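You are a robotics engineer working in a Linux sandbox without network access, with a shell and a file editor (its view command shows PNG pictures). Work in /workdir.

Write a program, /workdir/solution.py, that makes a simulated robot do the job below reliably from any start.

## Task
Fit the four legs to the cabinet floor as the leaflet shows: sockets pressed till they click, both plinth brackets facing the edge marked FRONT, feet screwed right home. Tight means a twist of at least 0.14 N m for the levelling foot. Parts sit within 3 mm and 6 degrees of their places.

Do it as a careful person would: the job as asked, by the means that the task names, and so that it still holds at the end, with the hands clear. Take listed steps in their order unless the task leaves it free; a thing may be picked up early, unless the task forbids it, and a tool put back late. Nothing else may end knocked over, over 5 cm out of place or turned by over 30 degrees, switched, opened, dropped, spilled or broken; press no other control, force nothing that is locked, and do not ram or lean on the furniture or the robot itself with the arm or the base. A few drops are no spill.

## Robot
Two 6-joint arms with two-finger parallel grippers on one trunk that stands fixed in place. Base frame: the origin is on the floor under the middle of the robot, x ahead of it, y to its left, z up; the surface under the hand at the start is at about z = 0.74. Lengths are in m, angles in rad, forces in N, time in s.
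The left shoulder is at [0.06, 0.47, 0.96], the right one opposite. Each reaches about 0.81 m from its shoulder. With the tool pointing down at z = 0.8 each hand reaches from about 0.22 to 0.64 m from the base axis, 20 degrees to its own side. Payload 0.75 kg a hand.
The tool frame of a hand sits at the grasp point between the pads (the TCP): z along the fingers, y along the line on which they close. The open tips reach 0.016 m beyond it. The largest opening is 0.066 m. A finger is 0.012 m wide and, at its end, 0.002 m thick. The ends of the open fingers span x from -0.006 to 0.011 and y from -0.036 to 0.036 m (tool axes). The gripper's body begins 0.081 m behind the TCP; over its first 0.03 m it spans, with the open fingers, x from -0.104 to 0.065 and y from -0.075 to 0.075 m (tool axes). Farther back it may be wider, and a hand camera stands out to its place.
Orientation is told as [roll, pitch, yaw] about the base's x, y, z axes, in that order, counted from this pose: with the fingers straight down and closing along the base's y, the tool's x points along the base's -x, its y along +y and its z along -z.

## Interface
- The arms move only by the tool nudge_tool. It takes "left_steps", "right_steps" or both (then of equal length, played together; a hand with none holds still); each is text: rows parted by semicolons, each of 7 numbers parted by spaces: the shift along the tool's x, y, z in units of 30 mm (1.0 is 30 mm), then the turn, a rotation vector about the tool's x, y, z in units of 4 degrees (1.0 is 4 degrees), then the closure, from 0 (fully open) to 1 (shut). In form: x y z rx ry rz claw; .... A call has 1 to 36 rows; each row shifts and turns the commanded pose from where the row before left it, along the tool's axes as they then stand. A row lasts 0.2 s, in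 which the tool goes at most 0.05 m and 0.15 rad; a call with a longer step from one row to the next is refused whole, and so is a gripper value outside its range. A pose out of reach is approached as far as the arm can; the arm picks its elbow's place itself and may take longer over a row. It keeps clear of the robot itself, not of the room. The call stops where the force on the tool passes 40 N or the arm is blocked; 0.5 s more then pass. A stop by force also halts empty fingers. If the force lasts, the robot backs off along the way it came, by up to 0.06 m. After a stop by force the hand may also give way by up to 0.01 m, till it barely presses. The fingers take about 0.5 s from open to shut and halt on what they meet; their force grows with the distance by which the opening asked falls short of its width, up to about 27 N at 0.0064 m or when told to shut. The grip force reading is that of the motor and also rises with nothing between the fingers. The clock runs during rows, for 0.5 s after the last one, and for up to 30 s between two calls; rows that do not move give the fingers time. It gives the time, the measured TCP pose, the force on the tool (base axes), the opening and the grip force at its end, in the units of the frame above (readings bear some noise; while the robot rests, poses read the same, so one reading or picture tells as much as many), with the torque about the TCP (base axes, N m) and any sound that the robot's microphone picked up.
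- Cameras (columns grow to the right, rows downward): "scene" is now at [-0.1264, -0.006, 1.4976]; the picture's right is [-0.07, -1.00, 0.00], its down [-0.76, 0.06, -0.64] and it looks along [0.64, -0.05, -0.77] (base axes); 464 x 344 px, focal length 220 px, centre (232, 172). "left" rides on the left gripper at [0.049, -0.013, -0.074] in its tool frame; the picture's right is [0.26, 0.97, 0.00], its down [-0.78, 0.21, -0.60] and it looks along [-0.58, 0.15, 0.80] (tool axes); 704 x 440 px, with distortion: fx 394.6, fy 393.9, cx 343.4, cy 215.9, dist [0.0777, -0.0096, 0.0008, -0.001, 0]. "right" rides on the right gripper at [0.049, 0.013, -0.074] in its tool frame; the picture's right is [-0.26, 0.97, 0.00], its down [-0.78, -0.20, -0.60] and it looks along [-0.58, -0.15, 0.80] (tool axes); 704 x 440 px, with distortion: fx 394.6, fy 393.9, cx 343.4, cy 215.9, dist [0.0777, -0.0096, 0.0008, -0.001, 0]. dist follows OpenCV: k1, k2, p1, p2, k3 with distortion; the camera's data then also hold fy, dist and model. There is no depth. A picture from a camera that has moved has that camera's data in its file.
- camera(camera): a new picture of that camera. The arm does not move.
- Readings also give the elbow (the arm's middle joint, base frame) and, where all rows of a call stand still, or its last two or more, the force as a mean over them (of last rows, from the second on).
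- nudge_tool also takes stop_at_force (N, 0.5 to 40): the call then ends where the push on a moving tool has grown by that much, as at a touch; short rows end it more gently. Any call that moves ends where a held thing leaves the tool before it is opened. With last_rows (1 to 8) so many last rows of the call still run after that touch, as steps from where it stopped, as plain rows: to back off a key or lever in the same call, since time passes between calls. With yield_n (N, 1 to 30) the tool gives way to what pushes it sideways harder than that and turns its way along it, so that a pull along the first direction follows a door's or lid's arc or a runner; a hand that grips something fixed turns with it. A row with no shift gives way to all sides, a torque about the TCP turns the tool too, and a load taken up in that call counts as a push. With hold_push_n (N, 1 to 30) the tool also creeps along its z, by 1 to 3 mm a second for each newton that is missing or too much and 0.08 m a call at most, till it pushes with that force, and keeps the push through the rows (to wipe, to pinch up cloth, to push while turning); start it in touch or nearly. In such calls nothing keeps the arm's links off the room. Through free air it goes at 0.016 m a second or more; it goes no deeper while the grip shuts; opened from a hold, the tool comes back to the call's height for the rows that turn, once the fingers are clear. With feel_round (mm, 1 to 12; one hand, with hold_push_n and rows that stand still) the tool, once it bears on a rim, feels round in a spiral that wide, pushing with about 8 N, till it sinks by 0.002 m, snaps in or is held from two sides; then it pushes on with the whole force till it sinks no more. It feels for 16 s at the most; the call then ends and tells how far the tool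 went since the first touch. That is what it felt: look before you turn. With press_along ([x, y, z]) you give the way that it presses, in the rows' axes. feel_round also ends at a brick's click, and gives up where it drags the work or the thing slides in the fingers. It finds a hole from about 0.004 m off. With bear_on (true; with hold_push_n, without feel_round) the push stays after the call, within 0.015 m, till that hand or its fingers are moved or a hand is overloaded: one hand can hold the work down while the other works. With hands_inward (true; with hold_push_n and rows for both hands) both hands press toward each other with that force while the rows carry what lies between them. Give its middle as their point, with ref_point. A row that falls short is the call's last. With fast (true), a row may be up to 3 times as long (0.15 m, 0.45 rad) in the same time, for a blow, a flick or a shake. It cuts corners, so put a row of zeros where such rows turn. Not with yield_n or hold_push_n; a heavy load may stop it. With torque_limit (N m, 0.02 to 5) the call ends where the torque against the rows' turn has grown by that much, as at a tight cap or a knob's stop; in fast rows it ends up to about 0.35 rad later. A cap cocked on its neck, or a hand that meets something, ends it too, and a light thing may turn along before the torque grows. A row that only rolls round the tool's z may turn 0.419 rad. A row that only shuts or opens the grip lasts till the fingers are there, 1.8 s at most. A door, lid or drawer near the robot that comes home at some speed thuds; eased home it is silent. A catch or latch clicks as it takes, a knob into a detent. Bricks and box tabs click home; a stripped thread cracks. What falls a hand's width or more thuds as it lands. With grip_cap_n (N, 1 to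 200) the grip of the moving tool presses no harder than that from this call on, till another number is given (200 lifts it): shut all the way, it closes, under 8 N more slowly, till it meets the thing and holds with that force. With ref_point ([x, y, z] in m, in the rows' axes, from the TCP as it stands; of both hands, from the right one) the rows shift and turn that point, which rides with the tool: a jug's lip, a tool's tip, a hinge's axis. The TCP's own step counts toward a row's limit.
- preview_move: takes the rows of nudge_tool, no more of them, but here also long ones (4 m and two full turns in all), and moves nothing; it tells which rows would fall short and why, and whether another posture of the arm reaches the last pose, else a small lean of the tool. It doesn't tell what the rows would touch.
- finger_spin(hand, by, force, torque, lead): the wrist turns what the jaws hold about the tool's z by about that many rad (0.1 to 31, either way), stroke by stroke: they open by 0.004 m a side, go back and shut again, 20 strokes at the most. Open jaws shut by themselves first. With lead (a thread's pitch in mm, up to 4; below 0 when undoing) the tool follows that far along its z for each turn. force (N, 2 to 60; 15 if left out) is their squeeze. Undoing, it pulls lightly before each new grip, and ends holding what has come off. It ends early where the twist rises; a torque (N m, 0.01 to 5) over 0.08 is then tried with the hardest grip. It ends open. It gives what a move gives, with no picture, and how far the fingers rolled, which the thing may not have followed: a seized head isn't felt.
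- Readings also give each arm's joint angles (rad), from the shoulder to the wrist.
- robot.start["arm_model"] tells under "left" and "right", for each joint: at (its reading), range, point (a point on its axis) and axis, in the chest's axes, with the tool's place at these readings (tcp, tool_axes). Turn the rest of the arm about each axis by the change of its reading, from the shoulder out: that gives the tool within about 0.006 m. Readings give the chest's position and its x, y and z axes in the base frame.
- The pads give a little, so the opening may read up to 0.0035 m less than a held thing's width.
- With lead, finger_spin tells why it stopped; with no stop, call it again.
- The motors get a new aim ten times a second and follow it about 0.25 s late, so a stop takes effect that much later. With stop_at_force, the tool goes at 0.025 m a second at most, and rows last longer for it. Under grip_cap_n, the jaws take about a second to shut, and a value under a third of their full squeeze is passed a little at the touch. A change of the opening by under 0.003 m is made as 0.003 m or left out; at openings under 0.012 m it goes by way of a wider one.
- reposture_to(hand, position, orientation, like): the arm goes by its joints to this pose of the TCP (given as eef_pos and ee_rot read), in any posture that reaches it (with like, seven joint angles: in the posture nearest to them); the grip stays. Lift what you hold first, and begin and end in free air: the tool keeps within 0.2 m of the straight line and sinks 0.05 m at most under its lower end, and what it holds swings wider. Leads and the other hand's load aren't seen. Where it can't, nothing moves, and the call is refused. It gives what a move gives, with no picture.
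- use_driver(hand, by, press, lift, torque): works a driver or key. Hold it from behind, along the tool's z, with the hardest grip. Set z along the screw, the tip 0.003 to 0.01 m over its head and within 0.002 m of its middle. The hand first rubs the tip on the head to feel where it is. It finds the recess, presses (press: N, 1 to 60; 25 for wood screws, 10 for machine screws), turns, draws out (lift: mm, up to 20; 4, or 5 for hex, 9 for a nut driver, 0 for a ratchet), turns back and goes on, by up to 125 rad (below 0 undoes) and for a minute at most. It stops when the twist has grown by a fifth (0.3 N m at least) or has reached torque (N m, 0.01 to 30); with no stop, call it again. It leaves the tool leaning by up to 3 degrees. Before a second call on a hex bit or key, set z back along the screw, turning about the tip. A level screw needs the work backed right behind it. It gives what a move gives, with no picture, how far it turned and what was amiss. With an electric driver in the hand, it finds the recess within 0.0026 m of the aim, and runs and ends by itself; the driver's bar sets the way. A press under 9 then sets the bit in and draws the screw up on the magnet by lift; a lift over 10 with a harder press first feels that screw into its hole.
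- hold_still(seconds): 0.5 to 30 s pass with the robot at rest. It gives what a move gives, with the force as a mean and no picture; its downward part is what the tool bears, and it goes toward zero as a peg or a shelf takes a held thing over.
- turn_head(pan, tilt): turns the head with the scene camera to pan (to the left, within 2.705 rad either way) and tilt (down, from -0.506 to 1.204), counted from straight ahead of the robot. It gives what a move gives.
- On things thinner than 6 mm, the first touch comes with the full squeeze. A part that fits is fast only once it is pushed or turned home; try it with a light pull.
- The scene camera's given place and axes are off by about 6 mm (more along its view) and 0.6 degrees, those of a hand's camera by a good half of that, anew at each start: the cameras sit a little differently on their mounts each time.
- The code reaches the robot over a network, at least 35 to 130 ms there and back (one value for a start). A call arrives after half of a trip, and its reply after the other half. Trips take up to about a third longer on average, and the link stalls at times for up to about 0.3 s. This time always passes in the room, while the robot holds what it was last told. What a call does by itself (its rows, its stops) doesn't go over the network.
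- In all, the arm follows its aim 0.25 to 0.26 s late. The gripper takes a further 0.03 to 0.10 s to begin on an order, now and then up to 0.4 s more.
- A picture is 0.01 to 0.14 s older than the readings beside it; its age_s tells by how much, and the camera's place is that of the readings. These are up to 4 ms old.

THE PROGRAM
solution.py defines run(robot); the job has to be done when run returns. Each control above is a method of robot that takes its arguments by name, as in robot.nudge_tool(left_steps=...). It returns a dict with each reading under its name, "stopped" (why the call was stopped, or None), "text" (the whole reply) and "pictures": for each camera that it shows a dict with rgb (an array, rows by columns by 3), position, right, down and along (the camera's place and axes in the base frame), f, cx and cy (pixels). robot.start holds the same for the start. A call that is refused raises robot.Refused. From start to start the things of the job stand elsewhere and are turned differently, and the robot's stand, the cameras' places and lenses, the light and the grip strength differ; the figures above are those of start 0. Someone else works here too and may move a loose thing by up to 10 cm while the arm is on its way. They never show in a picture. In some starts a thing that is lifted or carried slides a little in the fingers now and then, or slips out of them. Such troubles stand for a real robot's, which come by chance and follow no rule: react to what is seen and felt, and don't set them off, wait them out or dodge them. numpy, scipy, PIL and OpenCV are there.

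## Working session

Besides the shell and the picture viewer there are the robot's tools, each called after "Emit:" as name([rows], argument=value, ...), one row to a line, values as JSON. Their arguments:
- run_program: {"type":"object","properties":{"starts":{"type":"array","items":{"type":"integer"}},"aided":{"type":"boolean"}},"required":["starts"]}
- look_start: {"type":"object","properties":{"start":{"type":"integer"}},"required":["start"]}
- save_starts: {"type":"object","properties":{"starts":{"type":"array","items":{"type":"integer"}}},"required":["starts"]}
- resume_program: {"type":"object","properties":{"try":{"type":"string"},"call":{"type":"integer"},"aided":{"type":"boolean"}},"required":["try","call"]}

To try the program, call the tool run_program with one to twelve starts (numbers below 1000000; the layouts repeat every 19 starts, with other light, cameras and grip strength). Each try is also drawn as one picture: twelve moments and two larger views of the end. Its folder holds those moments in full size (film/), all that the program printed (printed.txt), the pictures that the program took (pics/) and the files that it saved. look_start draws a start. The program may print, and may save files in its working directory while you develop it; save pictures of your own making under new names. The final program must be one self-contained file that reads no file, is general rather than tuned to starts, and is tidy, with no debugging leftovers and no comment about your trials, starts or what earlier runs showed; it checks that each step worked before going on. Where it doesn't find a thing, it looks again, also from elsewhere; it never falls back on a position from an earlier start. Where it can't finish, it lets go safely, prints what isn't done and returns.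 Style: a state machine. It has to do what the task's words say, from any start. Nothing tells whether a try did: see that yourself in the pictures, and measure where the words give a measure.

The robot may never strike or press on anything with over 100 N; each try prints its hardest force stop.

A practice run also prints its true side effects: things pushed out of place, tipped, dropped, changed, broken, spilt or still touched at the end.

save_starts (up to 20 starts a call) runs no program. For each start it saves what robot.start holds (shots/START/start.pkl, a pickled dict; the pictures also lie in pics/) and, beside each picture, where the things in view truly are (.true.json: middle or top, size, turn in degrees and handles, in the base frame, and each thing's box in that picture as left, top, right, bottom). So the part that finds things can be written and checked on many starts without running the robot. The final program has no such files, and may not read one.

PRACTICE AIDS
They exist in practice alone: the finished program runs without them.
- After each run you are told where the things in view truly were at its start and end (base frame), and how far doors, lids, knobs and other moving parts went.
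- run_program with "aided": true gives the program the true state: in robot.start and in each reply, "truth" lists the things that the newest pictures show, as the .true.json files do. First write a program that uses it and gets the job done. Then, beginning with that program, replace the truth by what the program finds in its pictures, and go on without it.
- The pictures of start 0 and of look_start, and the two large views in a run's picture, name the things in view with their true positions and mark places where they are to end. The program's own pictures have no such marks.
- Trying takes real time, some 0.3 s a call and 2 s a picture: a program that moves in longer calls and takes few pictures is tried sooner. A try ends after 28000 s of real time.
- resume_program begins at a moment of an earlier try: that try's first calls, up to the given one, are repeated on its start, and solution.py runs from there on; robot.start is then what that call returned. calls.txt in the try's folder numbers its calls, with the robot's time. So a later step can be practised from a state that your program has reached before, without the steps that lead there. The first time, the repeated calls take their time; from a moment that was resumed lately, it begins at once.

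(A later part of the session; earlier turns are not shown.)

```bash
cd /workdir && sed -n 1,420p solution.py
```

```text
"""Fits the four legs to the cabinet floor: sockets, tubes, plinth brackets, then feet.

The hand cameras measure everything against edge models of the parts. The floor itself
serves to calibrate the arms, and is drawn nearer for the legs that are out of reach.
"""

import copy

import cv2
import numpy as np
from scipy.spatial import ConvexHull
from scipy.spatial.transform import Rotation


# ----------------------------------------------------------------------------
# Rigid-body helpers
# ----------------------------------------------------------------------------

DEG = np.pi / 180
UP = np.array([0.0, 0.0, 1.0])
TOOL_DOWN = np.diag([-1.0, 1.0, -1.0])


def unit(v):
    v = np.asarray(v, float)
    return v / np.maximum(np.linalg.norm(v, axis=-1, keepdims=True), 1e-12)


def wrap(angle, period=2 * np.pi):
    return (angle + period / 2) % period - period / 2


def ring_points(radius, angles):
    return np.c_[radius * np.cos(angles), radius * np.sin(angles)]


def exp_rot(vector):
    return cv2.Rodrigues(np.array(vector, float))[0]


def log_rot(matrix):
    return Rotation.from_matrix(matrix).as_rotvec()


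def nearest_rotation(matrix):
    u, _, vt = np.linalg.svd(matrix)
    return u @ vt


def frame(position=(0, 0, 0), rotation=None):
    pose = np.eye(4)
    pose[:3, 3] = position
    if rotation is not None:
        pose[:3, :3] = rotation
    return pose


def frames(positions, rotations):
    poses = np.tile(np.eye(4), (*positions.shape[:-1], 1, 1))
    poses[..., :3, 3], poses[..., :3, :3] = positions, rotations
    return poses


def upright(x=0.0, y=0.0, z=0.0, yaw=0.0):
    return frame((x, y, z), exp_rot((0, 0, yaw)))


def tool_at(position, yaw=0.0, tilt=0.0):
    """A tool that points down, or forward by its tilt, and faces the way of its yaw."""
    return frame(position, exp_rot((0, 0, yaw)) @ exp_rot((0, -tilt, 0)) @ TOOL_DOWN)


def inverse(pose):
    return frame(-pose[:3, :3].T @ pose[:3, 3], pose[:3, :3].T)


def moved(pose, points):
    return np.asarray(points, float) @ pose[:3, :3].T + pose[:3, 3]


def shifted(pose, offset):
    """The pose shifted along the axes it is given in."""
    return frame(pose[:3, 3] + offset, pose[:3, :3])


def raised(pose, height):
    return shifted(pose, height * UP)


def apart(pose, other):
    return np.linalg.norm(pose[:3, 3] - other[:3, 3])


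def nudged(pose, twist):
    """The pose shifted and turned along its own axes."""
    return pose @ frame(twist[:3], exp_rot(twist[3:]))


def twisted(pose, twists):
    """The poses that many twists lead to."""
    turns = Rotation.from_rotvec(twists[..., 3:].reshape(-1, 3)).as_matrix()
    return pose @ frames(twists[..., :3], turns.reshape(*twists.shape[:-1], 3, 3))


def gap(pose, other):
    """The twist that takes pose to other, in the axes of pose."""
    step = inverse(pose) @ other
    return np.r_[step[:3, 3], log_rot(step[:3, :3])]


def transport(pose):
    """The matrix that turns a twist in the axes of a pose into one in the axes it is given in."""
    turn = pose[:3, :3]
    return np.block([[turn, np.cross(pose[:3, 3], turn.T).T], [np.zeros((3, 3)), turn]])


def blend(pose, other, share):
    return nudged(pose, share * gap(pose, other))


def yaw_of(pose):
    return np.arctan2(pose[1, 0] - pose[0, 1], pose[0, 0] + pose[1, 1])


def lean_of(pose):
    return np.arccos(np.clip(pose[2, 2], -1, 1))


def levelled(pose, z=None):
    return upright(pose[0, 3], pose[1, 3], pose[2, 3] if z is None else z, yaw_of(pose))


def slid(pose, seen):
    """The pose slid and turned over the table to where it was seen, at its own height and lean."""
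    turn = exp_rot((0, 0, yaw_of(seen[:3, :3] @ pose[:3, :3].T)))
    return frame((*seen[:2, 3], pose[2, 3]), turn @ pose[:3, :3])


def spread(shift, height, lean, turn):
    """Standard deviations of a pose: sideways and up in mm, lean and turn in degrees."""
    return np.array([shift / 1e3, shift / 1e3, height / 1e3, lean * DEG, lean * DEG, turn * DEG])


def doubt_of(sigma, pivot=(0, 0, 0)):
    """The covariance of a twist whose parts are independent about a pivot."""
    carry = transport(frame(pivot))
    return carry @ np.diag(np.square(sigma)) @ carry.T


# ----------------------------------------------------------------------------
# Edge models of the parts
# ----------------------------------------------------------------------------

class Shape:
    """Sampled edges of a thing, and the convex solids that can hide them.

    An edge's side is +1 where the thing's own colour lies to the left of it, seen
    from above; otherwise the side is worked out from the silhouette."""

    def __init__(self, colour):
        self.colour = colour
        self.points, self.tangents, self.sides = [], [], []
        self.solids, self.corners, self.barrels = [], [], []

    def edge(self, points, tangents, side=0):
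        self.points.append(points)
        self.tangents.append(np.broadcast_to(unit(tangents), points.shape))
        self.sides.append(np.full(len(points), side))

    def line(self, a, b, count, side=0):
        a, b = np.array(a, float), np.array(b, float)
        self.edge(a + np.outer((np.arange(count) + 0.5) / count, b - a), b - a, side)

    def arc(self, radius, z, count, centre=(0, 0), span=(0, 2 * np.pi), side=0):
        a = span[0] + (span[1] - span[0]) * (np.arange(count) + 0.5) / count
        self.edge(np.c_[centre[0] + radius * np.cos(a), centre[1] + radius * np.sin(a), np.full(count, z)],
                  np.c_[-np.sin(a), np.cos(a), np.zeros(count)], side)

    def rectangle(self, xs, ys, z, counts, side=0):
        corners = [(xs[0], ys[0], z), (xs[1], ys[0], z), (xs[1], ys[1], z), (xs[0], ys[1], z)]
        for i in range(4):
            self.line(corners[i], corners[(i + 1) % 4], counts[i % 2], side)

    def hull(self, corners):
        planes = np.unique(ConvexHull(corners).equations.round(7), axis=0)
        self.solids.append(planes)
        self.corners.append(np.array(corners))

    def prism(self, polygon, zs):
        self.hull([(x, y, z) for x, y in polygon for z in zs])

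    def box(self, xs, ys, zs, counts, solid=True):
        if solid:
            self.prism([(x, y) for x in xs for y in ys], zs)
        for z in zs:
            self.rectangle(xs, ys, z, counts)
        for x in xs:
            for y in ys:
                self.line((x, y, zs[0]), (x, y, zs[1]), counts[2])

    def cylinder(self, radius, zs, counts, centre=(0, 0), rims=(0, 1), solid=True):
        if solid:
            self.prism(ring_points(radius, np.arange(32) * np.pi / 16) + centre, zs)
        for i in rims:
            self.arc(radius, zs[i], counts[0], centre)
        self.barrels.append((np.array(centre, float), radius, zs, counts[1]))

    def samples(self, eye):
        """All edge samples, with the outlines of the cylinders as seen from the eye."""
        extra = Shape(self.colour)
        for centre, radius, zs, count in self.barrels:
            offset = eye[:2] - centre
            half = np.arccos(min(radius / np.linalg.norm(offset), 1.0))
            for a in np.arctan2(offset[1], offset[0]) + np.array([half, -half]):
                x, y = centre + radius * np.array([np.cos(a), np.sin(a)])
                extra.line((x, y, zs[0]), (x, y, zs[1]), count)
        return (np.vstack(self.points + extra.points), np.vstack(self.tangents + extra.tangents),
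                np.concatenate(self.sides + extra.sides))

    def entries(self, eye, points, length=1.0, margin=0.0):
        """At what share of their way the lines from the eye to the points enter the shape; endless if they miss it."""
        shares, rays = np.full(len(points), np.inf), points - eye
        for planes in self.solids:
            depth = planes[:, :3] @ eye + planes[:, 3] - margin
            rate = rays @ planes[:, :3].T
            rate[np.abs(rate) < 1e-12] = 1e-12
            cross = -depth / rate
            enter = np.where(rate < 0, cross, 0.0).max(1, initial=0.0)
            leave = np.where(rate > 0, cross, length).min(1, initial=length)
            shares = np.where(enter < leave, np.minimum(shares, enter), shares)
        return shares

    def blocks(self, eye, points, length=1.0, margin=0.0):
        """Whether the sight lines from the eye to the points pass through the shape."""
        return self.entries(eye, points, length, margin) < np.inf


# Every part's frame has its origin on the leg's axis, in the face that it rests on when fitted.
# The floor's frame lies in the middle of its top, with x pointing away from the FRONT edge.
FLOOR_HALF = (0.140, 0.182)
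FLOOR_THICK = 0.018
LABEL_X, LABEL_HALF = (-0.134, -0.0895), 0.0597
LEG_X, LEG_Y = 0.085, 0.135
PEG_X, PEG_Y, PEG_LENGTH = 0.026, 0.016, 0.011
SOCKET_TOP = 0.030
TENON_LENGTH, FLANGE_TOP, TUBE_TOP = 0.024, 0.010, 0.0616
STEM_LENGTH, DISC_TOP = 0.0277, 0.014
BRACKET_TOP = 0.015
RACK_TOP = 0.028
CORNERS = [(1, 1), (1, -1), (-1, 1), (-1, -1)]


def floor_shape():
    shape = Shape("white")
    shape.rectangle((-FLOOR_HALF[0], FLOOR_HALF[0]), (-FLOOR_HALF[1], FLOOR_HALF[1]), 0, (70, 90), 1)
    shape.rectangle(LABEL_X, (-LABEL_HALF, LABEL_HALF), 0, (12, 30), -1)
    for a, b in CORNERS:
        for c, d in CORNERS:
            shape.arc(0.0047, 0, 12, (a * LEG_X + c * PEG_X, b * LEG_Y + d * PEG_Y), side=-1)
    shape.corners.append(np.array([(a * FLOOR_HALF[0], b * FLOOR_HALF[1], 0) for a, b in CORNERS]))
    return shape


def leaflet_shape():
    """The card that leans back on the table; its frame lies in the middle of its lower edge."""
    shape = Shape("white")
    half, rise = np.array([0, 0.212, 0]), 0.304 * np.array([np.sin(33 * DEG), 0, np.cos(33 * DEG)])
    outline = [half, -half, rise - half, rise + half]
    for i in range(4):
        shape.line(outline[i], outline[(i + 1) % 4], 25, 1)
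    for k in range(12):
        shape.hull([w * half + step / 12 * rise + (x, 0, 0)
                    for w in (1, -1) for step in (k, k + 1) for x in (0, 0.002)])
    return shape


def pocket_shape():
    """The piece of the rack round one of its pockets."""
    shape = Shape("wood")
    shape.prism([(0.04 * a, 0.04 * b) for a, b in CORNERS], (0, RACK_TOP))
    return shape


def socket_shape():
    shape = Shape("black")
    boss, mouth, pocket, plate, chamfer = 0.0201, 0.014, 0.01243, 0.005, 0.0015
    shape.box((-0.038, 0.038), (-0.028, 0.028), (0.0003, plate - 0.0003), (24, 18, 0))
    shape.box((-boss, boss), (-boss, boss), (plate, SOCKET_TOP), (16, 16, 8), solid=False)
    wall = [(boss, plate), (boss, SOCKET_TOP), (mouth, SOCKET_TOP), (pocket, SOCKET_TOP - chamfer), (pocket, plate)]
    for quarter in range(4):
        shape.hull(moved(upright(yaw=quarter * np.pi / 2), [(x, w * x, z) for x, z in wall for w in (1, -1)]))
    shape.prism([(a * boss, b * boss) for a, b in CORNERS], (plate, SOCKET_TOP - 2 * chamfer))
    shape.corners += [np.array([(a * PEG_X, b * PEG_Y, -PEG_LENGTH)]) for a, b in CORNERS]
    shape.rectangle((-mouth, mouth), (-mouth, mouth), SOCKET_TOP, (10, 10))
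    shape.rectangle((-pocket, pocket), (-pocket, pocket), SOCKET_TOP - chamfer, (10, 10), 1)
    return shape


def tube_shape():
    shape = Shape("black")
    shape.box((-0.012, 0.012), (-0.012, 0.012), (0.001 - TENON_LENGTH, 0), (8, 8, 8))
    shape.cylinder(0.020, (0, FLANGE_TOP - 0.0005), (48, 3))
    shape.cylinder(0.016, (FLANGE_TOP, TUBE_TOP - 0.0007), (48, 24), solid=False)
    shape.prism(ring_points(0.016, np.arange(32) * np.pi / 16), (FLANGE_TOP, TUBE_TOP - 0.0018))
    for eighth in range(8):
        angles = (eighth + np.linspace(0, 1, 5)) * np.pi / 4
        shape.hull([(x, y, TUBE_TOP - drop) for radius, drop in ((0.016, 0.0025), (0.016, 0.0007), (0.0153, 0))
                    for x, y in ring_points(radius, angles)])
    shape.arc(0.013, TUBE_TOP, 36)
    shape.arc(0.0114, TUBE_TOP - 0.00155, 48, side=1)
    return shape


def tenon_shape():
    """A tube's square end alone, and the flange that hides most of it."""
    shape = Shape("black")
    shape.box((-0.012, 0.012), (-0.012, 0.012), (0.001 - TENON_LENGTH, -0.001), (24, 24, 24))
    shape.prism(ring_points(0.0205, np.arange(32) * np.pi / 16), (-0.001, FLANGE_TOP))
    return shape


def foot_shape():
    shape = Shape("grey")
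    shape.cylinder(0.026, (0.0015, DISC_TOP - 0.0015), (60, 4))
    shape.cylinder(0.0245, (0, DISC_TOP), (60, 0))
    shape.cylinder(0.0097, (0.001 - STEM_LENGTH, 0), (16, 10), rims=(0,))
    return shape


def bracket_shape():
    shape = Shape("orange")
    inner, outer, neck, gap_angle = 0.0165, 0.021, 0.0076, 46 * DEG
    back, face, half = -0.028, -0.0324, 0.0238
    neck_angle, heights = np.arcsin(neck / outer), (0, BRACKET_TOP)
    for z in heights:
        shape.arc(inner, z, 36, span=(gap_angle, 2 * np.pi - gap_angle))
        shape.arc(outer, z, 18, span=(gap_angle, np.pi - neck_angle))
        shape.arc(outer, z, 18, span=(np.pi + neck_angle, 2 * np.pi - gap_angle))
        for y in (neck, -neck):
            shape.line((-outer, y, z), (back, y, z), 3)
    cuts = np.linspace(gap_angle, 2 * np.pi - gap_angle, 13)
    for a, b in zip(cuts, cuts[1:]):
        shape.prism(np.vstack([ring_points(outer, np.linspace(a, b, 4)), ring_points(inner + 0.0003, [a, b])]), heights)
    for radius in (inner, outer):
        for x, y in ring_points(radius, [gap_angle, -gap_angle]):
            shape.line((x, y, 0), (x, y, BRACKET_TOP), 5)
    shape.prism([(x, y) for x in (back, -inner - 0.001) for y in (-neck, neck)], heights)
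    shape.box((face, back), (-half, half), heights, (1, 18, 5))
    return shape


def finger_shape(opening):
    """Both fingers in the tool's frame: their sharp outer edges, and their bulk as far back as the camera sees."""
    shape = Shape("black")
    for w in (1, -1):
        tip = np.array([(x, w * (opening / 2 + y), 0.016) for x in (-0.0014, 0.0083) for y in (0, 0.0021)])
        root = np.array([(x, w * (opening / 2 + y), -0.035) for x in (-0.0196, 0.0187) for y in (0.005, 0.0239)])
        shape.hull(np.vstack([tip, tip + 1.6 * (root - tip)]))
        shape.line(tip[0], tip[2], 8)
        shape.line(tip[0], root[0], 30)
        shape.line(tip[3], root[3], 30)
    return shape


FLOOR, LEAFLET, POCKET, TENON = floor_shape(), leaflet_shape(), pocket_shape(), tenon_shape()


# ----------------------------------------------------------------------------
# Fitting the models to pictures
# ----------------------------------------------------------------------------

def halved(image):
    return cv2.resize(image, None, fx=0.5, fy=0.5, interpolation=cv2.INTER_AREA)


class Picture:
    """One camera picture. pose is where the camera is believed to be, and white how it shows the floor.
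    screens are the shapes that stand in its view, as (shape, pose in the camera's frame, margin)."""

    def __init__(self, data):
        self.rgb = np.asarray(data["rgb"], np.float32)
        self.size = np.array(self.rgb.shape[1::-1])
        self.focal = np.array([data["f"], data.get("fy", data["f"])], float)
        self.centre = np.array([data["cx"], data["cy"]], float)
        self.dist = np.array(data.get("dist", np.zeros(5)), float)
        self.pose = frame(data["position"], nearest_rotation(np.array([data["right"], data["down"], data["along"]]).T))
        self.screens = []
        self.channels = {}
        self.white = np.full(3, 200.0)

    def showing(self, rgb):
        """A picture of the same camera with other contents."""
        other = copy.copy(self)
        other.rgb, other.screens, other.channels = rgb, [], {}
        return other

    def behind(self, things, margin):
        """The same picture with further screens, for shapes at poses in the base frame."""
        other = copy.copy(self)
        other.screens = self.screens + [(shape, inverse(self.pose) @ pose, margin) for shape, pose in things]
        return other

    def pixels(self, points):
        """Pixels of points given in the camera's frame."""
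        xy = np.clip(points[..., :2] / np.maximum(points[..., 2:], 1e-4), -1.5, 1.5)
        x, y = xy[..., 0], xy[..., 1]
        k1, k2, p1, p2, k3 = self.dist
        r2 = x * x + y * y
        gain = 1 + r2 * (k1 + r2 * (k2 + r2 * k3))
        return np.stack([x * gain + 2 * p1 * x * y + p2 * (r2 + 2 * x * x),
                         y * gain + p1 * (r2 + 2 * y * y) + 2 * p2 * x * y], -1) * self.focal + self.centre

    def project(self, points):
        return self.pixels(moved(inverse(self.pose), points))

    def on_plane(self, pixels, z):
        """Where the sight lines of the pixels meet the level z."""
        matrix = np.array([[self.focal[0], 0, self.centre[0]], [0, self.focal[1], self.centre[1]], [0, 0, 1]])
        flat = cv2.undistortPoints(np.array(pixels, float).reshape(-1, 1, 2), matrix, self.dist)[:, 0]
        rays = np.c_[flat, np.ones(len(flat))] @ self.pose[:3, :3].T
```

Emit:
run_program(starts=[112,113,114,115,116,117,118,119,120,121,122,123])

```text
start 112: the program ran to its end; ended at 2046 s after 1130 calls; force stops 0; side effects: none; picture: runs/043_start112/film.png
truly, at the start (base frame, m): cabinet floor middle [0.549, -0.035, 0.749], turned -92.0 degrees; leg tube middle [0.467, -0.308, 0.788], turned -99.0 degrees; leg tube middle [0.541, -0.32, 0.788], turned -99.0 degrees; leg tube middle [0.615, -0.332, 0.788], turned -99.0 degrees; leg tube middle [0.689, -0.343, 0.788], turned -99.0 degrees; plinth bracket middle [0.712, 0.277, 0.748], turned -70.0 degrees; plinth bracket middle [0.672, 0.404, 0.748], turned -117.0 degrees; leg socket middle [0.459, 0.222, 0.76], turned -98.0 degrees; levelling foot middle [0.454, -0.391, 0.767], turned -99.0 degrees; leg socket middle [0.455, 0.336, 0.76], turned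 -87.0 degrees; levelling foot middle [0.528, -0.403, 0.767], turned -99.0 degrees; leg socket middle [0.575, 0.227, 0.76], turned -107.0 degrees; levelling foot middle [0.602, -0.414, 0.767], turned -99.0 degrees; leg socket middle [0.569, 0.336, 0.76], turned -78.0 degrees; levelling foot middle [0.676, -0.426, 0.767], turned -99.0 degrees; leg rack middle [0.572, -0.367, 0.754], turned -99.0 degrees
truly, at the end (base frame, m): cabinet floor middle [0.539, -0.034, 0.749], turned -92.0 degrees; leg tube middle [0.62, -0.172, 0.806], turned -92.0 degrees; leg tube middle [0.459, 0.103, 0.807], turned -92.0 degrees; leg tube middle [0.628, 0.098, 0.806], turned -1.0 degrees; plinth bracket middle [0.442, -0.166, 0.806], turned -92.0 degrees; plinth bracket middle [0.451, 0.104, 0.806], turned -92.0 degrees; leg socket middle [0.458, 0.103, 0.768], turned -92.0 degrees; levelling foot middle [0.62, -0.172, 0.842], turned -62.0 degrees; leg socket middle [0.628, 0.098, 0.767], turned -92.0 degrees; levelling foot middle [0.628, 0.098, 0.842], turned -31.0 degrees; leg socket middle [0.45, -0.166, 0.767], turned -92.0 degrees; levelling foot middle [0.45, -0.167, 0.842], turned -62.0 degrees; leg socket middle [0.62, -0.171, 0.767], turned -92.0 degrees; levelling foot middle [0.459, 0.103, 0.842], turned -62.0 degrees; leg rack middle [0.569, -0.367, 0.754], turned -99.0 degrees
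Setback: a socket did not enter its seat
Setback: a socket did not enter its seat
Setback: a socket did not enter its seat
Setback: a bracket did not enter its seat
Setback: a bracket did not enter its seat
Setback: a bracket cannot be put anywhere as it is held
Setback: a bracket did not enter its seat
Setback: a bracket did not enter its seat
Setback: a bracket did not enter its seat
Setback: a bracket did not enter its seat
Setback: a bracket did not enter its seat
Setback: a bracket did not enter its seat
Setback: a bracket did not enter its seat
Setback: a bracket cannot be put anywhere as it is held
All four legs are fitted.

start 113: the program ran to its end; ended at 1563 s after 876 calls; force stops 0; side effects: none; picture: runs/043_start113/film.png
truly, at the start (base frame, m): cabinet floor middle [0.544, -0.004, 0.749], turned -101.0 degrees; leg tube middle [0.456, -0.333, 0.788], turned -78.0 degrees; leg tube middle [0.529, -0.317, 0.788], turned -78.0 degrees; leg tube middle [0.603, -0.301, 0.788], turned -78.0 degrees; leg tube middle [0.676, -0.285, 0.788], turned -78.0 degrees; plinth bracket middle [0.72, 0.258, 0.748], turned -81.0 degrees; plinth bracket middle [0.654, 0.414, 0.748], turned -101.0 degrees; leg socket middle [0.427, 0.274, 0.76], turned -101.0 degrees; levelling foot middle [0.474, -0.415, 0.767], turned -78.0 degrees; leg socket middle [0.451, 0.358, 0.76], turned -92.0 degrees; levelling foot middle [0.547, -0.399, 0.767], turned -78.0 degrees; leg socket middle [0.565, 0.27, 0.76], turned -86.0 degrees; levelling foot middle [0.621, -0.383, 0.767], turned -78.0 degrees; leg socket middle [0.556, 0.397, 0.76], turned -82.0 degrees; levelling foot middle [0.694, -0.367, 0.767], turned -78.0 degrees; leg rack middle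 [0.575, -0.35, 0.754], turned -78.0 degrees
truly, at the end (base frame, m): cabinet floor middle [0.532, -0.003, 0.749], turned -100.0 degrees; leg tube middle [0.424, -0.12, 0.807], turned -102.0 degrees; leg tube middle [0.591, -0.151, 0.806], turned -10.0 degrees; leg tube middle [0.473, 0.146, 0.806], turned -10.0 degrees; leg tube middle [0.64, 0.115, 0.806], turned -11.0 degrees; plinth bracket middle [0.417, -0.116, 0.806], turned -120.0 degrees; plinth bracket middle [0.465, 0.147, 0.806], turned -100.0 degrees; leg socket middle [0.473, 0.145, 0.768], turned -100.0 degrees; levelling foot middle [0.591, -0.151, 0.842], turned -70.0 degrees; leg socket middle [0.64, 0.115, 0.767], turned -100.0 degrees; levelling foot middle [0.64, 0.115, 0.842], turned -10.0 degrees; leg socket middle [0.424, -0.12, 0.768], turned -100.0 degrees; levelling foot middle [0.424, -0.12, 0.842], turned -42.0 degrees; leg socket middle [0.591, -0.151, 0.767], turned -100.0 degrees; levelling foot middle [0.473, 0.146, 0.842], turned -45.0 degrees; leg rack middle [0.575, -0.349, 0.754], turned -78.0 degrees
Setback: a socket is not where it was
Setback: a bracket cannot be put anywhere as it is held
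Not done: bracket of the front right leg

start 114: the program ran to its end; ended at 1489 s after 801 calls; force stops 0; side effects: none; picture: runs/043_start114/film.png
truly, at the start (base frame, m): cabinet floor middle [0.504, -0.067, 0.749], turned -87.0 degrees; leg tube middle [0.407, -0.402, 0.788], turned -68.0 degrees; leg tube middle [0.477, -0.374, 0.788], turned -68.0 degrees; leg tube middle [0.546, -0.346, 0.788], turned -68.0 degrees; leg tube middle [0.616, -0.318, 0.788], turned -68.0 degrees; plinth bracket middle [0.632, 0.228, 0.748], turned -60.0 degrees; plinth bracket middle [0.72, 0.3, 0.748], turned -158.0 degrees; leg socket middle [0.402, 0.206, 0.76], turned -114.0 degrees; levelling foot middle [0.439, -0.48, 0.767], turned -68.0 degrees; leg socket middle [0.391, 0.342, 0.76], turned -86.0 degrees; levelling foot middle [0.508, -0.452, 0.767], turned -68.0 degrees; leg socket middle [0.527, 0.21, 0.76], turned -76.0 degrees; levelling foot middle [0.578, -0.424, 0.767], turned -68.0 degrees; leg socket middle [0.508, 0.352, 0.76], turned -64.0 degrees; levelling foot middle [0.647, -0.395, 0.767], turned -68.0 degrees; leg rack middle [0.527, -0.399, 0.754], turned -68.0 degrees
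truly, at the end (base frame, m): cabinet floor middle [0.494, -0.063, 0.749], turned -87.0 degrees; leg tube middle [0.573, 0.075, 0.806], turned 2.0 degrees; leg tube middle [0.586, -0.194, 0.807], turned -86.0 degrees; leg tube middle [0.416, -0.202, 0.806], turned 3.0 degrees; leg tube middle [0.403, 0.067, 0.807], turned 3.0 degrees; plinth bracket middle [0.395, 0.068, 0.806], turned -89.0 degrees; plinth bracket middle [0.408, -0.202, 0.806], turned -88.0 degrees; leg socket middle [0.416, -0.202, 0.767], turned 93.0 degrees; levelling foot middle [0.403, 0.067, 0.842], turned 63.0 degrees; leg socket middle [0.573, 0.076, 0.767], turned -87.0 degrees; levelling foot middle [0.416, -0.202, 0.842], turned -27.0 degrees; leg socket middle [0.403, 0.067, 0.768], turned -87.0 degrees; levelling foot middle [0.586, -0.194, 0.842], turned -26.0 degrees; leg socket middle [0.586, -0.194, 0.768], turned -87.0 degrees; levelling foot middle [0.573, 0.075, 0.842], turned -28.0 degrees; leg rack middle [0.527, -0.399, 0.754], turned -68.0 degrees
All four legs are fitted.

start 115: the program ran to its end; ended at 1478 s after 818 calls; force stops 0; side effects: none; picture: runs/043_start115/film.png
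truly, at the start (base frame, m): cabinet floor middle [0.549, 0.004, 0.749], turned -100.0 degrees; leg tube middle [0.469, -0.301, 0.788], turned -86.0 degrees; leg tube middle [0.543, -0.296, 0.788], turned -86.0 degrees; leg tube middle [0.618, -0.291, 0.788], turned -86.0 degrees; leg tube middle [0.693, -0.286, 0.788], turned -86.0 degrees; plinth bracket middle [0.669, 0.277, 0.748], turned -74.0 degrees; plinth bracket middle [0.694, 0.387, 0.748], turned -105.0 degrees; leg socket middle [0.454, 0.256, 0.76], turned -88.0 degrees; levelling foot middle [0.474, -0.385, 0.767], turned -86.0 degrees; leg socket middle [0.403, 0.38, 0.76], turned -98.0 degrees; levelling foot middle [0.549, -0.38, 0.767], turned -86.0 degrees; leg socket middle [0.567, 0.277, 0.76], turned -96.0 degrees; levelling foot middle [0.624, -0.375, 0.767], turned -86.0 degrees; leg socket middle [0.549, 0.399, 0.76], turned -107.0 degrees; levelling foot middle [0.699, -0.37, 0.767], turned -86.0 degrees; leg rack middle [0.584, -0.336, 0.754], turned -86.0 degrees
truly, at the end (base frame, m): cabinet floor middle [0.541, 0.002, 0.749], turned -100.0 degrees; leg tube middle [0.434, -0.117, 0.806], turned -100.0 degrees; leg tube middle [0.601, -0.146, 0.806], turned -101.0 degrees; leg tube middle [0.48, 0.149, 0.807], turned -9.0 degrees; leg tube middle [0.647, 0.121, 0.806], turned -8.0 degrees; plinth bracket middle [0.471, 0.15, 0.806], turned -100.0 degrees; plinth bracket middle [0.426, -0.116, 0.806], turned -99.0 degrees; leg socket middle [0.48, 0.149, 0.768], turned -100.0 degrees; levelling foot middle [0.601, -0.146, 0.842], turned -70.0 degrees; leg socket middle [0.647, 0.121, 0.767], turned -100.0 degrees; levelling foot middle [0.647, 0.121, 0.842], turned -7.0 degrees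; leg socket middle [0.434, -0.117, 0.767], turned -100.0 degrees; levelling foot middle [0.434, -0.117, 0.842], turned -39.0 degrees; leg socket middle [0.602, -0.145, 0.767], turned -100.0 degrees; levelling foot middle [0.48, 0.149, 0.842], turned -39.0 degrees; leg rack middle [0.583, -0.336, 0.754], turned -86.0 degrees
All four legs are fitted.

start 116: the program ran to its end; ended at 1455 s after 828 calls; force stops 0; side effects: none; picture: runs/043_start116/film.png
truly, at the start (base frame, m): cabinet floor middle [0.566, -0.025, 0.749], turned -93.0 degrees; leg tube middle [0.451, -0.276, 0.788], turned -102.0 degrees; leg tube middle [0.524, -0.292, 0.788], turned -102.0 degrees; leg tube middle [0.597, -0.307, 0.788], turned -102.0 degrees; leg tube middle [0.671, -0.323, 0.788], turned -102.0 degrees; plinth bracket middle [0.692, 0.235, 0.748], turned -66.0 degrees; plinth bracket middle [0.693, 0.36, 0.748], turned -122.0 degrees; leg socket middle [0.441, 0.245, 0.76], turned -86.0 degrees; levelling foot middle [0.433, -0.358, 0.767], turned -102.0 degrees; leg socket middle [0.443, 0.395, 0.76], turned -82.0 degrees; levelling foot middle [0.506, -0.374, 0.767], turned -102.0 degrees; leg socket middle [0.557, 0.279, 0.76], turned -84.0 degrees; levelling foot middle [0.58, -0.39, 0.767], turned -102.0 degrees; leg socket middle [0.541, 0.4, 0.76], turned -87.0 degrees; levelling foot middle [0.653, -0.405, 0.767], turned -102.0 degrees; leg rack middle [0.552, -0.341, 0.754], turned -102.0 degrees
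truly, at the end (base frame, m): cabinet floor middle [0.555, -0.026, 0.749], turned -93.0 degrees; leg tube middle [0.632, -0.166, 0.807], turned -93.0 degrees; leg tube middle [0.479, 0.113, 0.806], turned -93.0 degrees; leg tube middle [0.648, 0.103, 0.806], turned -93.0 degrees; plinth bracket middle [0.454, -0.155, 0.806], turned -95.0 degrees; plinth bracket middle [0.471, 0.113, 0.806], turned -93.0 degrees; leg socket middle [0.478, 0.114, 0.767], turned -93.0 degrees; levelling foot middle [0.632, -0.166, 0.842], turned -93.0 degrees; leg socket middle [0.648, 0.104, 0.767], turned -93.0 degrees; levelling foot middle [0.648, 0.103, 0.842], turned -63.0 degrees; leg socket middle [0.462, -0.156, 0.767], turned -93.0 degrees; levelling foot middle [0.462, -0.156, 0.842], turned -64.0 degrees; leg socket middle [0.632, -0.166, 0.768], turned -93.0 degrees; levelling foot middle [0.479, 0.113, 0.842], turned -34.0 degrees; leg rack middle [0.551, -0.34, 0.754], turned -102.0 degrees
Setback: a socket is not where it was
All four legs are fitted.

start 117: the program ran to its end; ended at 1521 s after 835 calls; force stops 0; side effects: none; picture: runs/043_start117/film.png
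truly, at the start (base frame, m): cabinet floor middle [0.55, -0.008, 0.749], turned -75.0 degrees; leg tube middle [0.453, -0.284, 0.788], turned -91.0 degrees; leg tube middle [0.528, -0.285, 0.788], turned -91.0 degrees; leg tube middle [0.603, -0.287, 0.788], turned -91.0 degrees; leg tube middle [0.678, -0.288, 0.788], turned -91.0 degrees; plinth bracket middle [0.687, 0.281, 0.748], turned -58.0 degrees; plinth bracket middle [0.7, 0.374, 0.748], turned -141.0 degrees; leg socket middle [0.426, 0.277, 0.76], turned -84.0 degrees; levelling foot middle [0.452, -0.368, 0.767], turned -91.0 degrees; leg socket middle [0.448, 0.412, 0.76], turned -95.0 degrees; levelling foot middle [0.527, -0.369, 0.767], turned -91.0 degrees; leg socket middle [0.576, 0.258, 0.76], turned -96.0 degrees; levelling foot middle [0.602, -0.371, 0.767], turned -91.0 degrees; leg socket middle [0.572, 0.359, 0.76], turned -86.0 degrees; levelling foot middle [0.677, -0.372, 0.767], turned -91.0 degrees; leg rack middle [0.565, -0.328, 0.754], turned -91.0 degrees
truly, at the end (base frame, m): cabinet floor middle [0.541, -0.006, 0.749], turned -75.0 degrees; leg tube middle [0.495, -0.159, 0.806], turned -76.0 degrees; leg tube middle [0.659, -0.115, 0.806], turned -75.0 degrees; leg tube middle [0.425, 0.102, 0.807], turned -74.0 degrees; leg tube middle [0.588, 0.146, 0.806], turned 15.0 degrees; plinth bracket middle [0.486, -0.161, 0.806], turned -75.0 degrees; plinth bracket middle [0.417, 0.1, 0.806], turned -75.0 degrees; leg socket middle [0.424, 0.102, 0.768], turned -75.0 degrees; levelling foot middle [0.659, -0.115, 0.842], turned -45.0 degrees; leg socket middle [0.659, -0.115, 0.767], turned -75.0 degrees; levelling foot middle [0.588, 0.146, 0.842], turned -15.0 degrees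; leg socket middle [0.494, -0.159, 0.767], turned -75.0 degrees; levelling foot middle [0.494, -0.159, 0.842], turned -76.0 degrees; leg socket middle [0.589, 0.146, 0.767], turned -75.0 degrees; levelling foot middle [0.425, 0.102, 0.842], turned -45.0 degrees; leg rack middle [0.564, -0.328, 0.754], turned -91.0 degrees
Setback: a bracket cannot be put anywhere as it is held
All four legs are fitted.

start 118: the program ran to its end; ended at 1422 s after 824 calls; force stops 0; side effects: none; picture: runs/043_start118/film.png
truly, at the start (base frame, m): cabinet floor middle [0.565, 0.008, 0.749], turned -100.0 degrees; leg tube middle [0.397, -0.27, 0.788], turned -88.0 degrees; leg tube middle [0.472, -0.268, 0.788], turned -88.0 degrees; leg tube middle [0.547, -0.265, 0.788], turned -88.0 degrees; leg tube middle [0.622, -0.262, 0.788], turned -88.0 degrees; plinth bracket middle [0.682, 0.271, 0.748], turned -79.0 degrees; plinth bracket middle [0.702, 0.367, 0.748], turned -123.0 degrees; leg socket middle [0.451, 0.26, 0.76], turned -87.0 degrees; levelling foot middle [0.4, -0.354, 0.767], turned -88.0 degrees; leg socket middle [0.419, 0.387, 0.76], turned -113.0 degrees; levelling foot middle [0.475, -0.352, 0.767], turned -88.0 degrees; leg socket middle [0.582, 0.28, 0.76], turned -90.0 degrees; levelling foot middle [0.55, -0.349, 0.767], turned -88.0 degrees; leg socket middle [0.569, 0.399, 0.76], turned -106.0 degrees; levelling foot middle [0.625, -0.346, 0.767], turned -88.0 degrees; leg rack middle [0.511, -0.308, 0.754], turned -88.0 degrees
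truly, at the end (base frame, m): cabinet floor middle [0.555, 0.009, 0.749], turned -99.0 degrees; leg tube middle [0.45, -0.11, 0.806], turned -99.0 degrees; leg tube middle [0.617, -0.138, 0.807], turned -100.0 degrees; leg tube middle [0.661, 0.129, 0.806], turned -9.0 degrees; leg tube middle [0.493, 0.157, 0.806], turned -9.0 degrees; plinth bracket middle [0.441, -0.109, 0.806], turned -98.0 degrees; plinth bracket middle [0.485, 0.158, 0.806], turned -99.0 degrees; leg socket middle [0.493, 0.156, 0.768], turned -99.0 degrees; levelling foot middle [0.617, -0.138, 0.842], turned -70.0 degrees; leg socket middle [0.661, 0.129, 0.767], turned -99.0 degrees; levelling foot middle [0.661, 0.129, 0.842], turned -38.0 degrees; leg socket middle [0.45, -0.11, 0.767], turned -99.0 degrees; levelling foot middle [0.45, -0.11, 0.842], turned -69.0 degrees; leg socket middle [0.618, -0.137, 0.768], turned -99.0 degrees; levelling foot middle [0.493, 0.157, 0.842], turned -9.0 degrees; leg rack middle [0.51, -0.308, 0.754], turned -88.0 degrees
All four legs are fitted.

start 119: the program ran to its end; ended at 1624 s after 889 calls; force stops 0; side effects: none; picture: runs/043_start119/film.png
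truly, at the start (base frame, m): cabinet floor middle [0.545, -0.039, 0.749], turned -87.0 degrees; leg tube middle [0.405, -0.304, 0.788], turned -92.0 degrees; leg tube middle [0.48, -0.307, 0.788], turned -92.0 degrees; leg tube middle [0.555, -0.31, 0.788], turned -92.0 degrees; leg tube middle [0.63, -0.313, 0.788], turned -92.0 degrees; plinth bracket middle [0.612, 0.207, 0.748], turned -49.0 degrees; plinth bracket middle [0.666, 0.305, 0.748], turned -119.0 degrees; leg socket middle [0.36, 0.201, 0.76], turned -86.0 degrees; levelling foot middle [0.401, -0.388, 0.767], turned -92.0 degrees; leg socket middle [0.348, 0.324, 0.76], turned -99.0 degrees; levelling foot middle [0.476, -0.391, 0.767], turned -92.0 degrees; leg socket middle [0.523, 0.213, 0.76], turned -89.0 degrees; levelling foot middle [0.551, -0.394, 0.767], turned -92.0 degrees; leg socket middle [0.484, 0.336, 0.76], turned -85.0 degrees; levelling foot middle [0.626, -0.397, 0.767], turned -92.0 degrees; leg rack middle [0.516, -0.35, 0.754], turned -92.0 degrees
truly, at the end (base frame, m): cabinet floor middle [0.536, -0.034, 0.749], turned -86.0 degrees; leg tube middle [0.629, -0.163, 0.806], turned -86.0 degrees; leg tube middle [0.443, 0.095, 0.806], turned -86.0 degrees; leg tube middle [0.612, 0.106, 0.806], turned 4.0 degrees; plinth bracket middle [0.435, 0.095, 0.806], turned -86.0 degrees; plinth bracket middle [0.452, -0.175, 0.806], turned -87.0 degrees; leg socket middle [0.46, -0.174, 0.767], turned -86.0 degrees; levelling foot middle [0.629, -0.163, 0.842], turned -87.0 degrees; leg socket middle [0.612, 0.106, 0.767], turned -86.0 degrees; levelling foot middle [0.612, 0.106, 0.842], turned -26.0 degrees; leg socket middle [0.442, 0.095, 0.767], turned -86.0 degrees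; levelling foot middle [0.46, -0.175, 0.842], turned -57.0 degrees; leg socket middle [0.629, -0.163, 0.767], turned 94.0 degrees; levelling foot middle [0.443, 0.095, 0.842], turned -33.0 degrees; leg rack middle [0.515, -0.35, 0.754], turned -92.0 degrees
Setback: a socket slipped out
Setback: a socket slipped out
Setback: a tube slipped out
All four legs are fitted.

start 120: the program ran to its end; ended at 1537 s after 854 calls; force stops 0; side effects: none; picture: runs/043_start120/film.png
truly, at the start (base frame, m): cabinet floor middle [0.581, -0.011, 0.749], turned -95.0 degrees; leg tube middle [0.491, -0.279, 0.788], turned -111.0 degrees; leg tube middle [0.561, -0.307, 0.788], turned -111.0 degrees; leg tube middle [0.631, -0.334, 0.788], turned -111.0 degrees; leg tube middle [0.701, -0.362, 0.788], turned -111.0 degrees; plinth bracket middle [0.668, 0.238, 0.748], turned -88.0 degrees; plinth bracket middle [0.679, 0.397, 0.748], turned -140.0 degrees; leg socket middle [0.435, 0.259, 0.76], turned -77.0 degrees; levelling foot middle [0.461, -0.358, 0.767], turned -111.0 degrees; leg socket middle [0.41, 0.354, 0.76], turned -118.0 degrees; levelling foot middle [0.53, -0.385, 0.767], turned -111.0 degrees; leg socket middle [0.546, 0.269, 0.76], turned -104.0 degrees; levelling foot middle [0.6, -0.413, 0.767], turned -111.0 degrees; leg socket middle [0.564, 0.388, 0.76], turned -103.0 degrees; levelling foot middle [0.67, -0.44, 0.767], turned -111.0 degrees; leg rack middle [0.581, -0.36, 0.754], turned -111.0 degrees
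truly, at the end (base frame, m): cabinet floor middle [0.563, -0.001, 0.749], turned -94.0 degrees; leg tube middle [0.468, -0.129, 0.806], turned -94.0 degrees; leg tube middle [0.637, -0.142, 0.807], turned -95.0 degrees; leg tube middle [0.489, 0.14, 0.806], turned -94.0 degrees; leg tube middle [0.658, 0.127, 0.806], turned -94.0 degrees; plinth bracket middle [0.46, -0.128, 0.806], turned -95.0 degrees; plinth bracket middle [0.481, 0.141, 0.806], turned -97.0 degrees; leg socket middle [0.468, -0.129, 0.767], turned -94.0 degrees; levelling foot middle [0.637, -0.142, 0.842], turned -95.0 degrees; leg socket middle [0.658, 0.127, 0.767], turned -94.0 degrees; levelling foot middle [0.658, 0.127, 0.842], turned -35.0 degrees; leg socket middle [0.489, 0.14, 0.768], turned -94.0 degrees; levelling foot middle [0.468, -0.129, 0.842], turned -65.0 degrees; leg socket middle [0.637, -0.142, 0.768], turned -94.0 degrees; levelling foot middle [0.489, 0.14, 0.842], turned -34.0 degrees; leg rack middle [0.58, -0.359, 0.754], turned -111.0 degrees
Setback: a socket did not enter its seat
Setback: a socket did not enter its seat
Setback: a socket slipped out
All four legs are fitted.

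start 121: the program ran to its end; ended at 1431 s after 839 calls; force stops 0; side effects: none; picture: runs/043_start121/film.png
truly, at the start (base frame, m): cabinet floor middle [0.537, -0.022, 0.749], turned -98.0 degrees; leg tube middle [0.419, -0.285, 0.788], turned -99.0 degrees; leg tube middle [0.493, -0.297, 0.788], turned -99.0 degrees; leg tube middle [0.567, -0.309, 0.788], turned -99.0 degrees; leg tube middle [0.641, -0.322, 0.788], turned -99.0 degrees; plinth bracket middle [0.743, 0.262, 0.748], turned -75.0 degrees; plinth bracket middle [0.669, 0.291, 0.748], turned -111.0 degrees; leg socket middle [0.443, 0.24, 0.76], turned -67.0 degrees; levelling foot middle [0.405, -0.368, 0.767], turned -99.0 degrees; leg socket middle [0.433, 0.365, 0.76], turned -82.0 degrees; levelling foot middle [0.479, -0.38, 0.767], turned -99.0 degrees; leg socket middle [0.556, 0.236, 0.76], turned -107.0 degrees; levelling foot middle [0.553, -0.392, 0.767], turned -99.0 degrees; leg socket middle [0.532, 0.339, 0.76], turned -90.0 degrees; levelling foot middle [0.627, -0.404, 0.767], turned -99.0 degrees; leg rack middle [0.523, -0.345, 0.754], turned -99.0 degrees
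truly, at the end (base frame, m): cabinet floor middle [0.527, -0.02, 0.749], turned -98.0 degrees; leg tube middle [0.425, -0.143, 0.807], turned -99.0 degrees; leg tube middle [0.593, -0.166, 0.806], turned -98.0 degrees; leg tube middle [0.461, 0.125, 0.806], turned -98.0 degrees; leg tube middle [0.63, 0.102, 0.806], turned -8.0 degrees; plinth bracket middle [0.417, -0.142, 0.806], turned -99.0 degrees; plinth bracket middle [0.453, 0.126, 0.806], turned -97.0 degrees; leg socket middle [0.425, -0.143, 0.768], turned -98.0 degrees; levelling foot middle [0.593, -0.166, 0.842], turned -97.0 degrees; leg socket middle [0.593, -0.166, 0.767], turned -98.0 degrees; levelling foot middle [0.63, 0.102, 0.842], turned -38.0 degrees; leg socket middle [0.461, 0.125, 0.768], turned -98.0 degrees; levelling foot middle [0.425, -0.142, 0.842], turned -68.0 degrees; leg socket middle [0.63, 0.102, 0.767], turned -98.0 degrees; levelling foot middle [0.461, 0.125, 0.842], turned -38.0 degrees; leg rack middle [0.522, -0.345, 0.754], turned -100.0 degrees
Setback: a bracket cannot be put anywhere as it is held
All four legs are fitted.

start 122: the program ran to its end; ended at 1510 s after 835 calls; force stops 0; side effects: none; picture: runs/043_start122/film.png
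truly, at the start (base frame, m): cabinet floor middle [0.486, -0.068, 0.749], turned -80.0 degrees; leg tube middle [0.436, -0.343, 0.788], turned -97.0 degrees; leg tube middle [0.511, -0.352, 0.788], turned -97.0 degrees; leg tube middle [0.585, -0.362, 0.788], turned -97.0 degrees; leg tube middle [0.659, -0.372, 0.788], turned -97.0 degrees; plinth bracket middle [0.606, 0.205, 0.748], turned -87.0 degrees; plinth bracket middle [0.722, 0.278, 0.748], turned -121.0 degrees; leg socket middle [0.385, 0.206, 0.76], turned -60.0 degrees; levelling foot middle [0.425, -0.426, 0.767], turned -97.0 degrees; leg socket middle [0.39, 0.32, 0.76], turned -130.0 degrees; levelling foot middle [0.5, -0.436, 0.767], turned -97.0 degrees; leg socket middle [0.518, 0.192, 0.76], turned -106.0 degrees; levelling foot middle [0.574, -0.445, 0.767], turned -97.0 degrees; leg socket middle [0.498, 0.304, 0.76], turned -86.0 degrees; levelling foot middle [0.649, -0.455, 0.767], turned -97.0 degrees; leg rack middle [0.542, -0.399, 0.754], turned -97.0 degrees
truly, at the end (base frame, m): cabinet floor middle [0.477, -0.066, 0.749], turned -80.0 degrees; leg tube middle [0.418, -0.214, 0.806], turned -80.0 degrees; leg tube middle [0.585, -0.184, 0.807], turned -79.0 degrees; leg tube middle [0.369, 0.052, 0.807], turned -80.0 degrees; leg tube middle [0.536, 0.082, 0.806], turned -80.0 degrees; plinth bracket middle [0.361, 0.05, 0.806], turned -80.0 degrees; plinth bracket middle [0.41, -0.216, 0.806], turned -80.0 degrees; leg socket middle [0.418, -0.214, 0.767], turned -80.0 degrees; levelling foot middle [0.585, -0.184, 0.842], turned -78.0 degrees; leg socket middle [0.585, -0.184, 0.768], turned 100.0 degrees; levelling foot middle [0.536, 0.082, 0.842], turned -50.0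 degrees; leg socket middle [0.369, 0.051, 0.768], turned -80.0 degrees; levelling foot middle [0.418, -0.214, 0.842], turned -37.0 degrees; leg socket middle [0.536, 0.082, 0.767], turned -80.0 degrees; levelling foot middle [0.369, 0.052, 0.842], turned -50.0 degrees; leg rack middle [0.54, -0.399, 0.754], turned -98.0 degrees
Setback: a socket is not where it was
Setback: a bracket cannot be put anywhere as it is held
Setback: a bracket did not enter its seat
All four legs are fitted.

start 123: the program ran to its end; ended at 1575 s after 954 calls; force stops 0; side effects: none; picture: runs/043_start123/film.png
truly, at the start (base frame, m): cabinet floor middle [0.572, 0.023, 0.749], turned -92.0 degrees; leg tube middle [0.419, -0.235, 0.788], turned -86.0 degrees; leg tube middle [0.494, -0.23, 0.788], turned -86.0 degrees; leg tube middle [0.569, -0.226, 0.788], turned -86.0 degrees; leg tube middle [0.644, -0.221, 0.788], turned -86.0 degrees; plinth bracket middle [0.707, 0.278, 0.748], turned -63.0 degrees; plinth bracket middle [0.731, 0.378, 0.748], turned -120.0 degrees; leg socket middle [0.441, 0.278, 0.76], turned -83.0 degrees; levelling foot middle [0.424, -0.319, 0.767], turned -86.0 degrees; leg socket middle [0.429, 0.375, 0.76], turned -79.0 degrees; levelling foot middle [0.499, -0.314, 0.767], turned -86.0 degrees; leg socket middle [0.548, 0.259, 0.76], turned -80.0 degrees; levelling foot middle [0.574, -0.31, 0.767], turned -86.0 degrees; leg socket middle [0.551, 0.385, 0.76], turned -57.0 degrees; levelling foot middle [0.649, -0.305, 0.767], turned -86.0 degrees; leg rack middle [0.534, -0.27, 0.754], turned -86.0 degrees
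truly, at the end (base frame, m): cabinet floor middle [0.552, 0.022, 0.749], turned -91.0 degrees; leg tube middle [0.464, -0.111, 0.806], turned -91.0 degrees; leg tube middle [0.634, -0.115, 0.806], turned -93.0 degrees; leg tube middle [0.471, 0.159, 0.806], turned -1.0 degrees; leg tube middle [0.641, 0.155, 0.806], turned 0.0 degrees; plinth bracket middle [0.456, -0.11, 0.806], turned -92.0 degrees; plinth bracket middle [0.463, 0.16, 0.806], turned -91.0 degrees; leg socket middle [0.464, -0.111, 0.767], turned -91.0 degrees; levelling foot middle [0.634, -0.115, 0.842], turned -63.0 degrees; leg socket middle [0.641, 0.155, 0.767], turned -91.0 degrees; levelling foot middle [0.641, 0.155, 0.842], turned -31.0 degrees; leg socket middle [0.471, 0.159, 0.767], turned -91.0 degrees; levelling foot middle [0.464, -0.111, 0.842], turned -61.0 degrees; leg socket middle [0.634, -0.115, 0.767], turned -91.0 degrees; levelling foot middle [0.471, 0.159, 0.842], turned -61.0 degrees; leg rack middle [0.533, -0.27, 0.754], turned -87.0 degrees
Setback: a bracket cannot be put anywhere as it is held
Setback: a bracket cannot be put anywhere as it is held
Setback: a bracket cannot be put anywhere as it is held
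Setback: a bracket cannot be put anywhere as it is held
All four legs are fitted.
```

```bash
cd /workdir && wc -l src/*.py && cat src/9*job*.py 2>/dev/null | head -700; ls src
```

```text
    12 src/00_head.py
   134 src/10_geometry.py
    86 src/20_shapes.py
   128 src/22_models.py
   284 src/30_vision.py
   255 src/40_arm.py
    65 src/45_survey.py
   160 src/50_kinds.py
   146 src/55_planner.py
    67 src/58_strays.py
   270 src/60_bench.py
   270 src/65_worker.py
   360 src/70_job.py
  2237 total
00_head.py
10_geometry.py
20_shapes.py
22_models.py
30_vision.py
40_arm.py
45_survey.py
50_kinds.py
55_planner.py
58_strays.py
60_bench.py
65_worker.py
70_job.py
```

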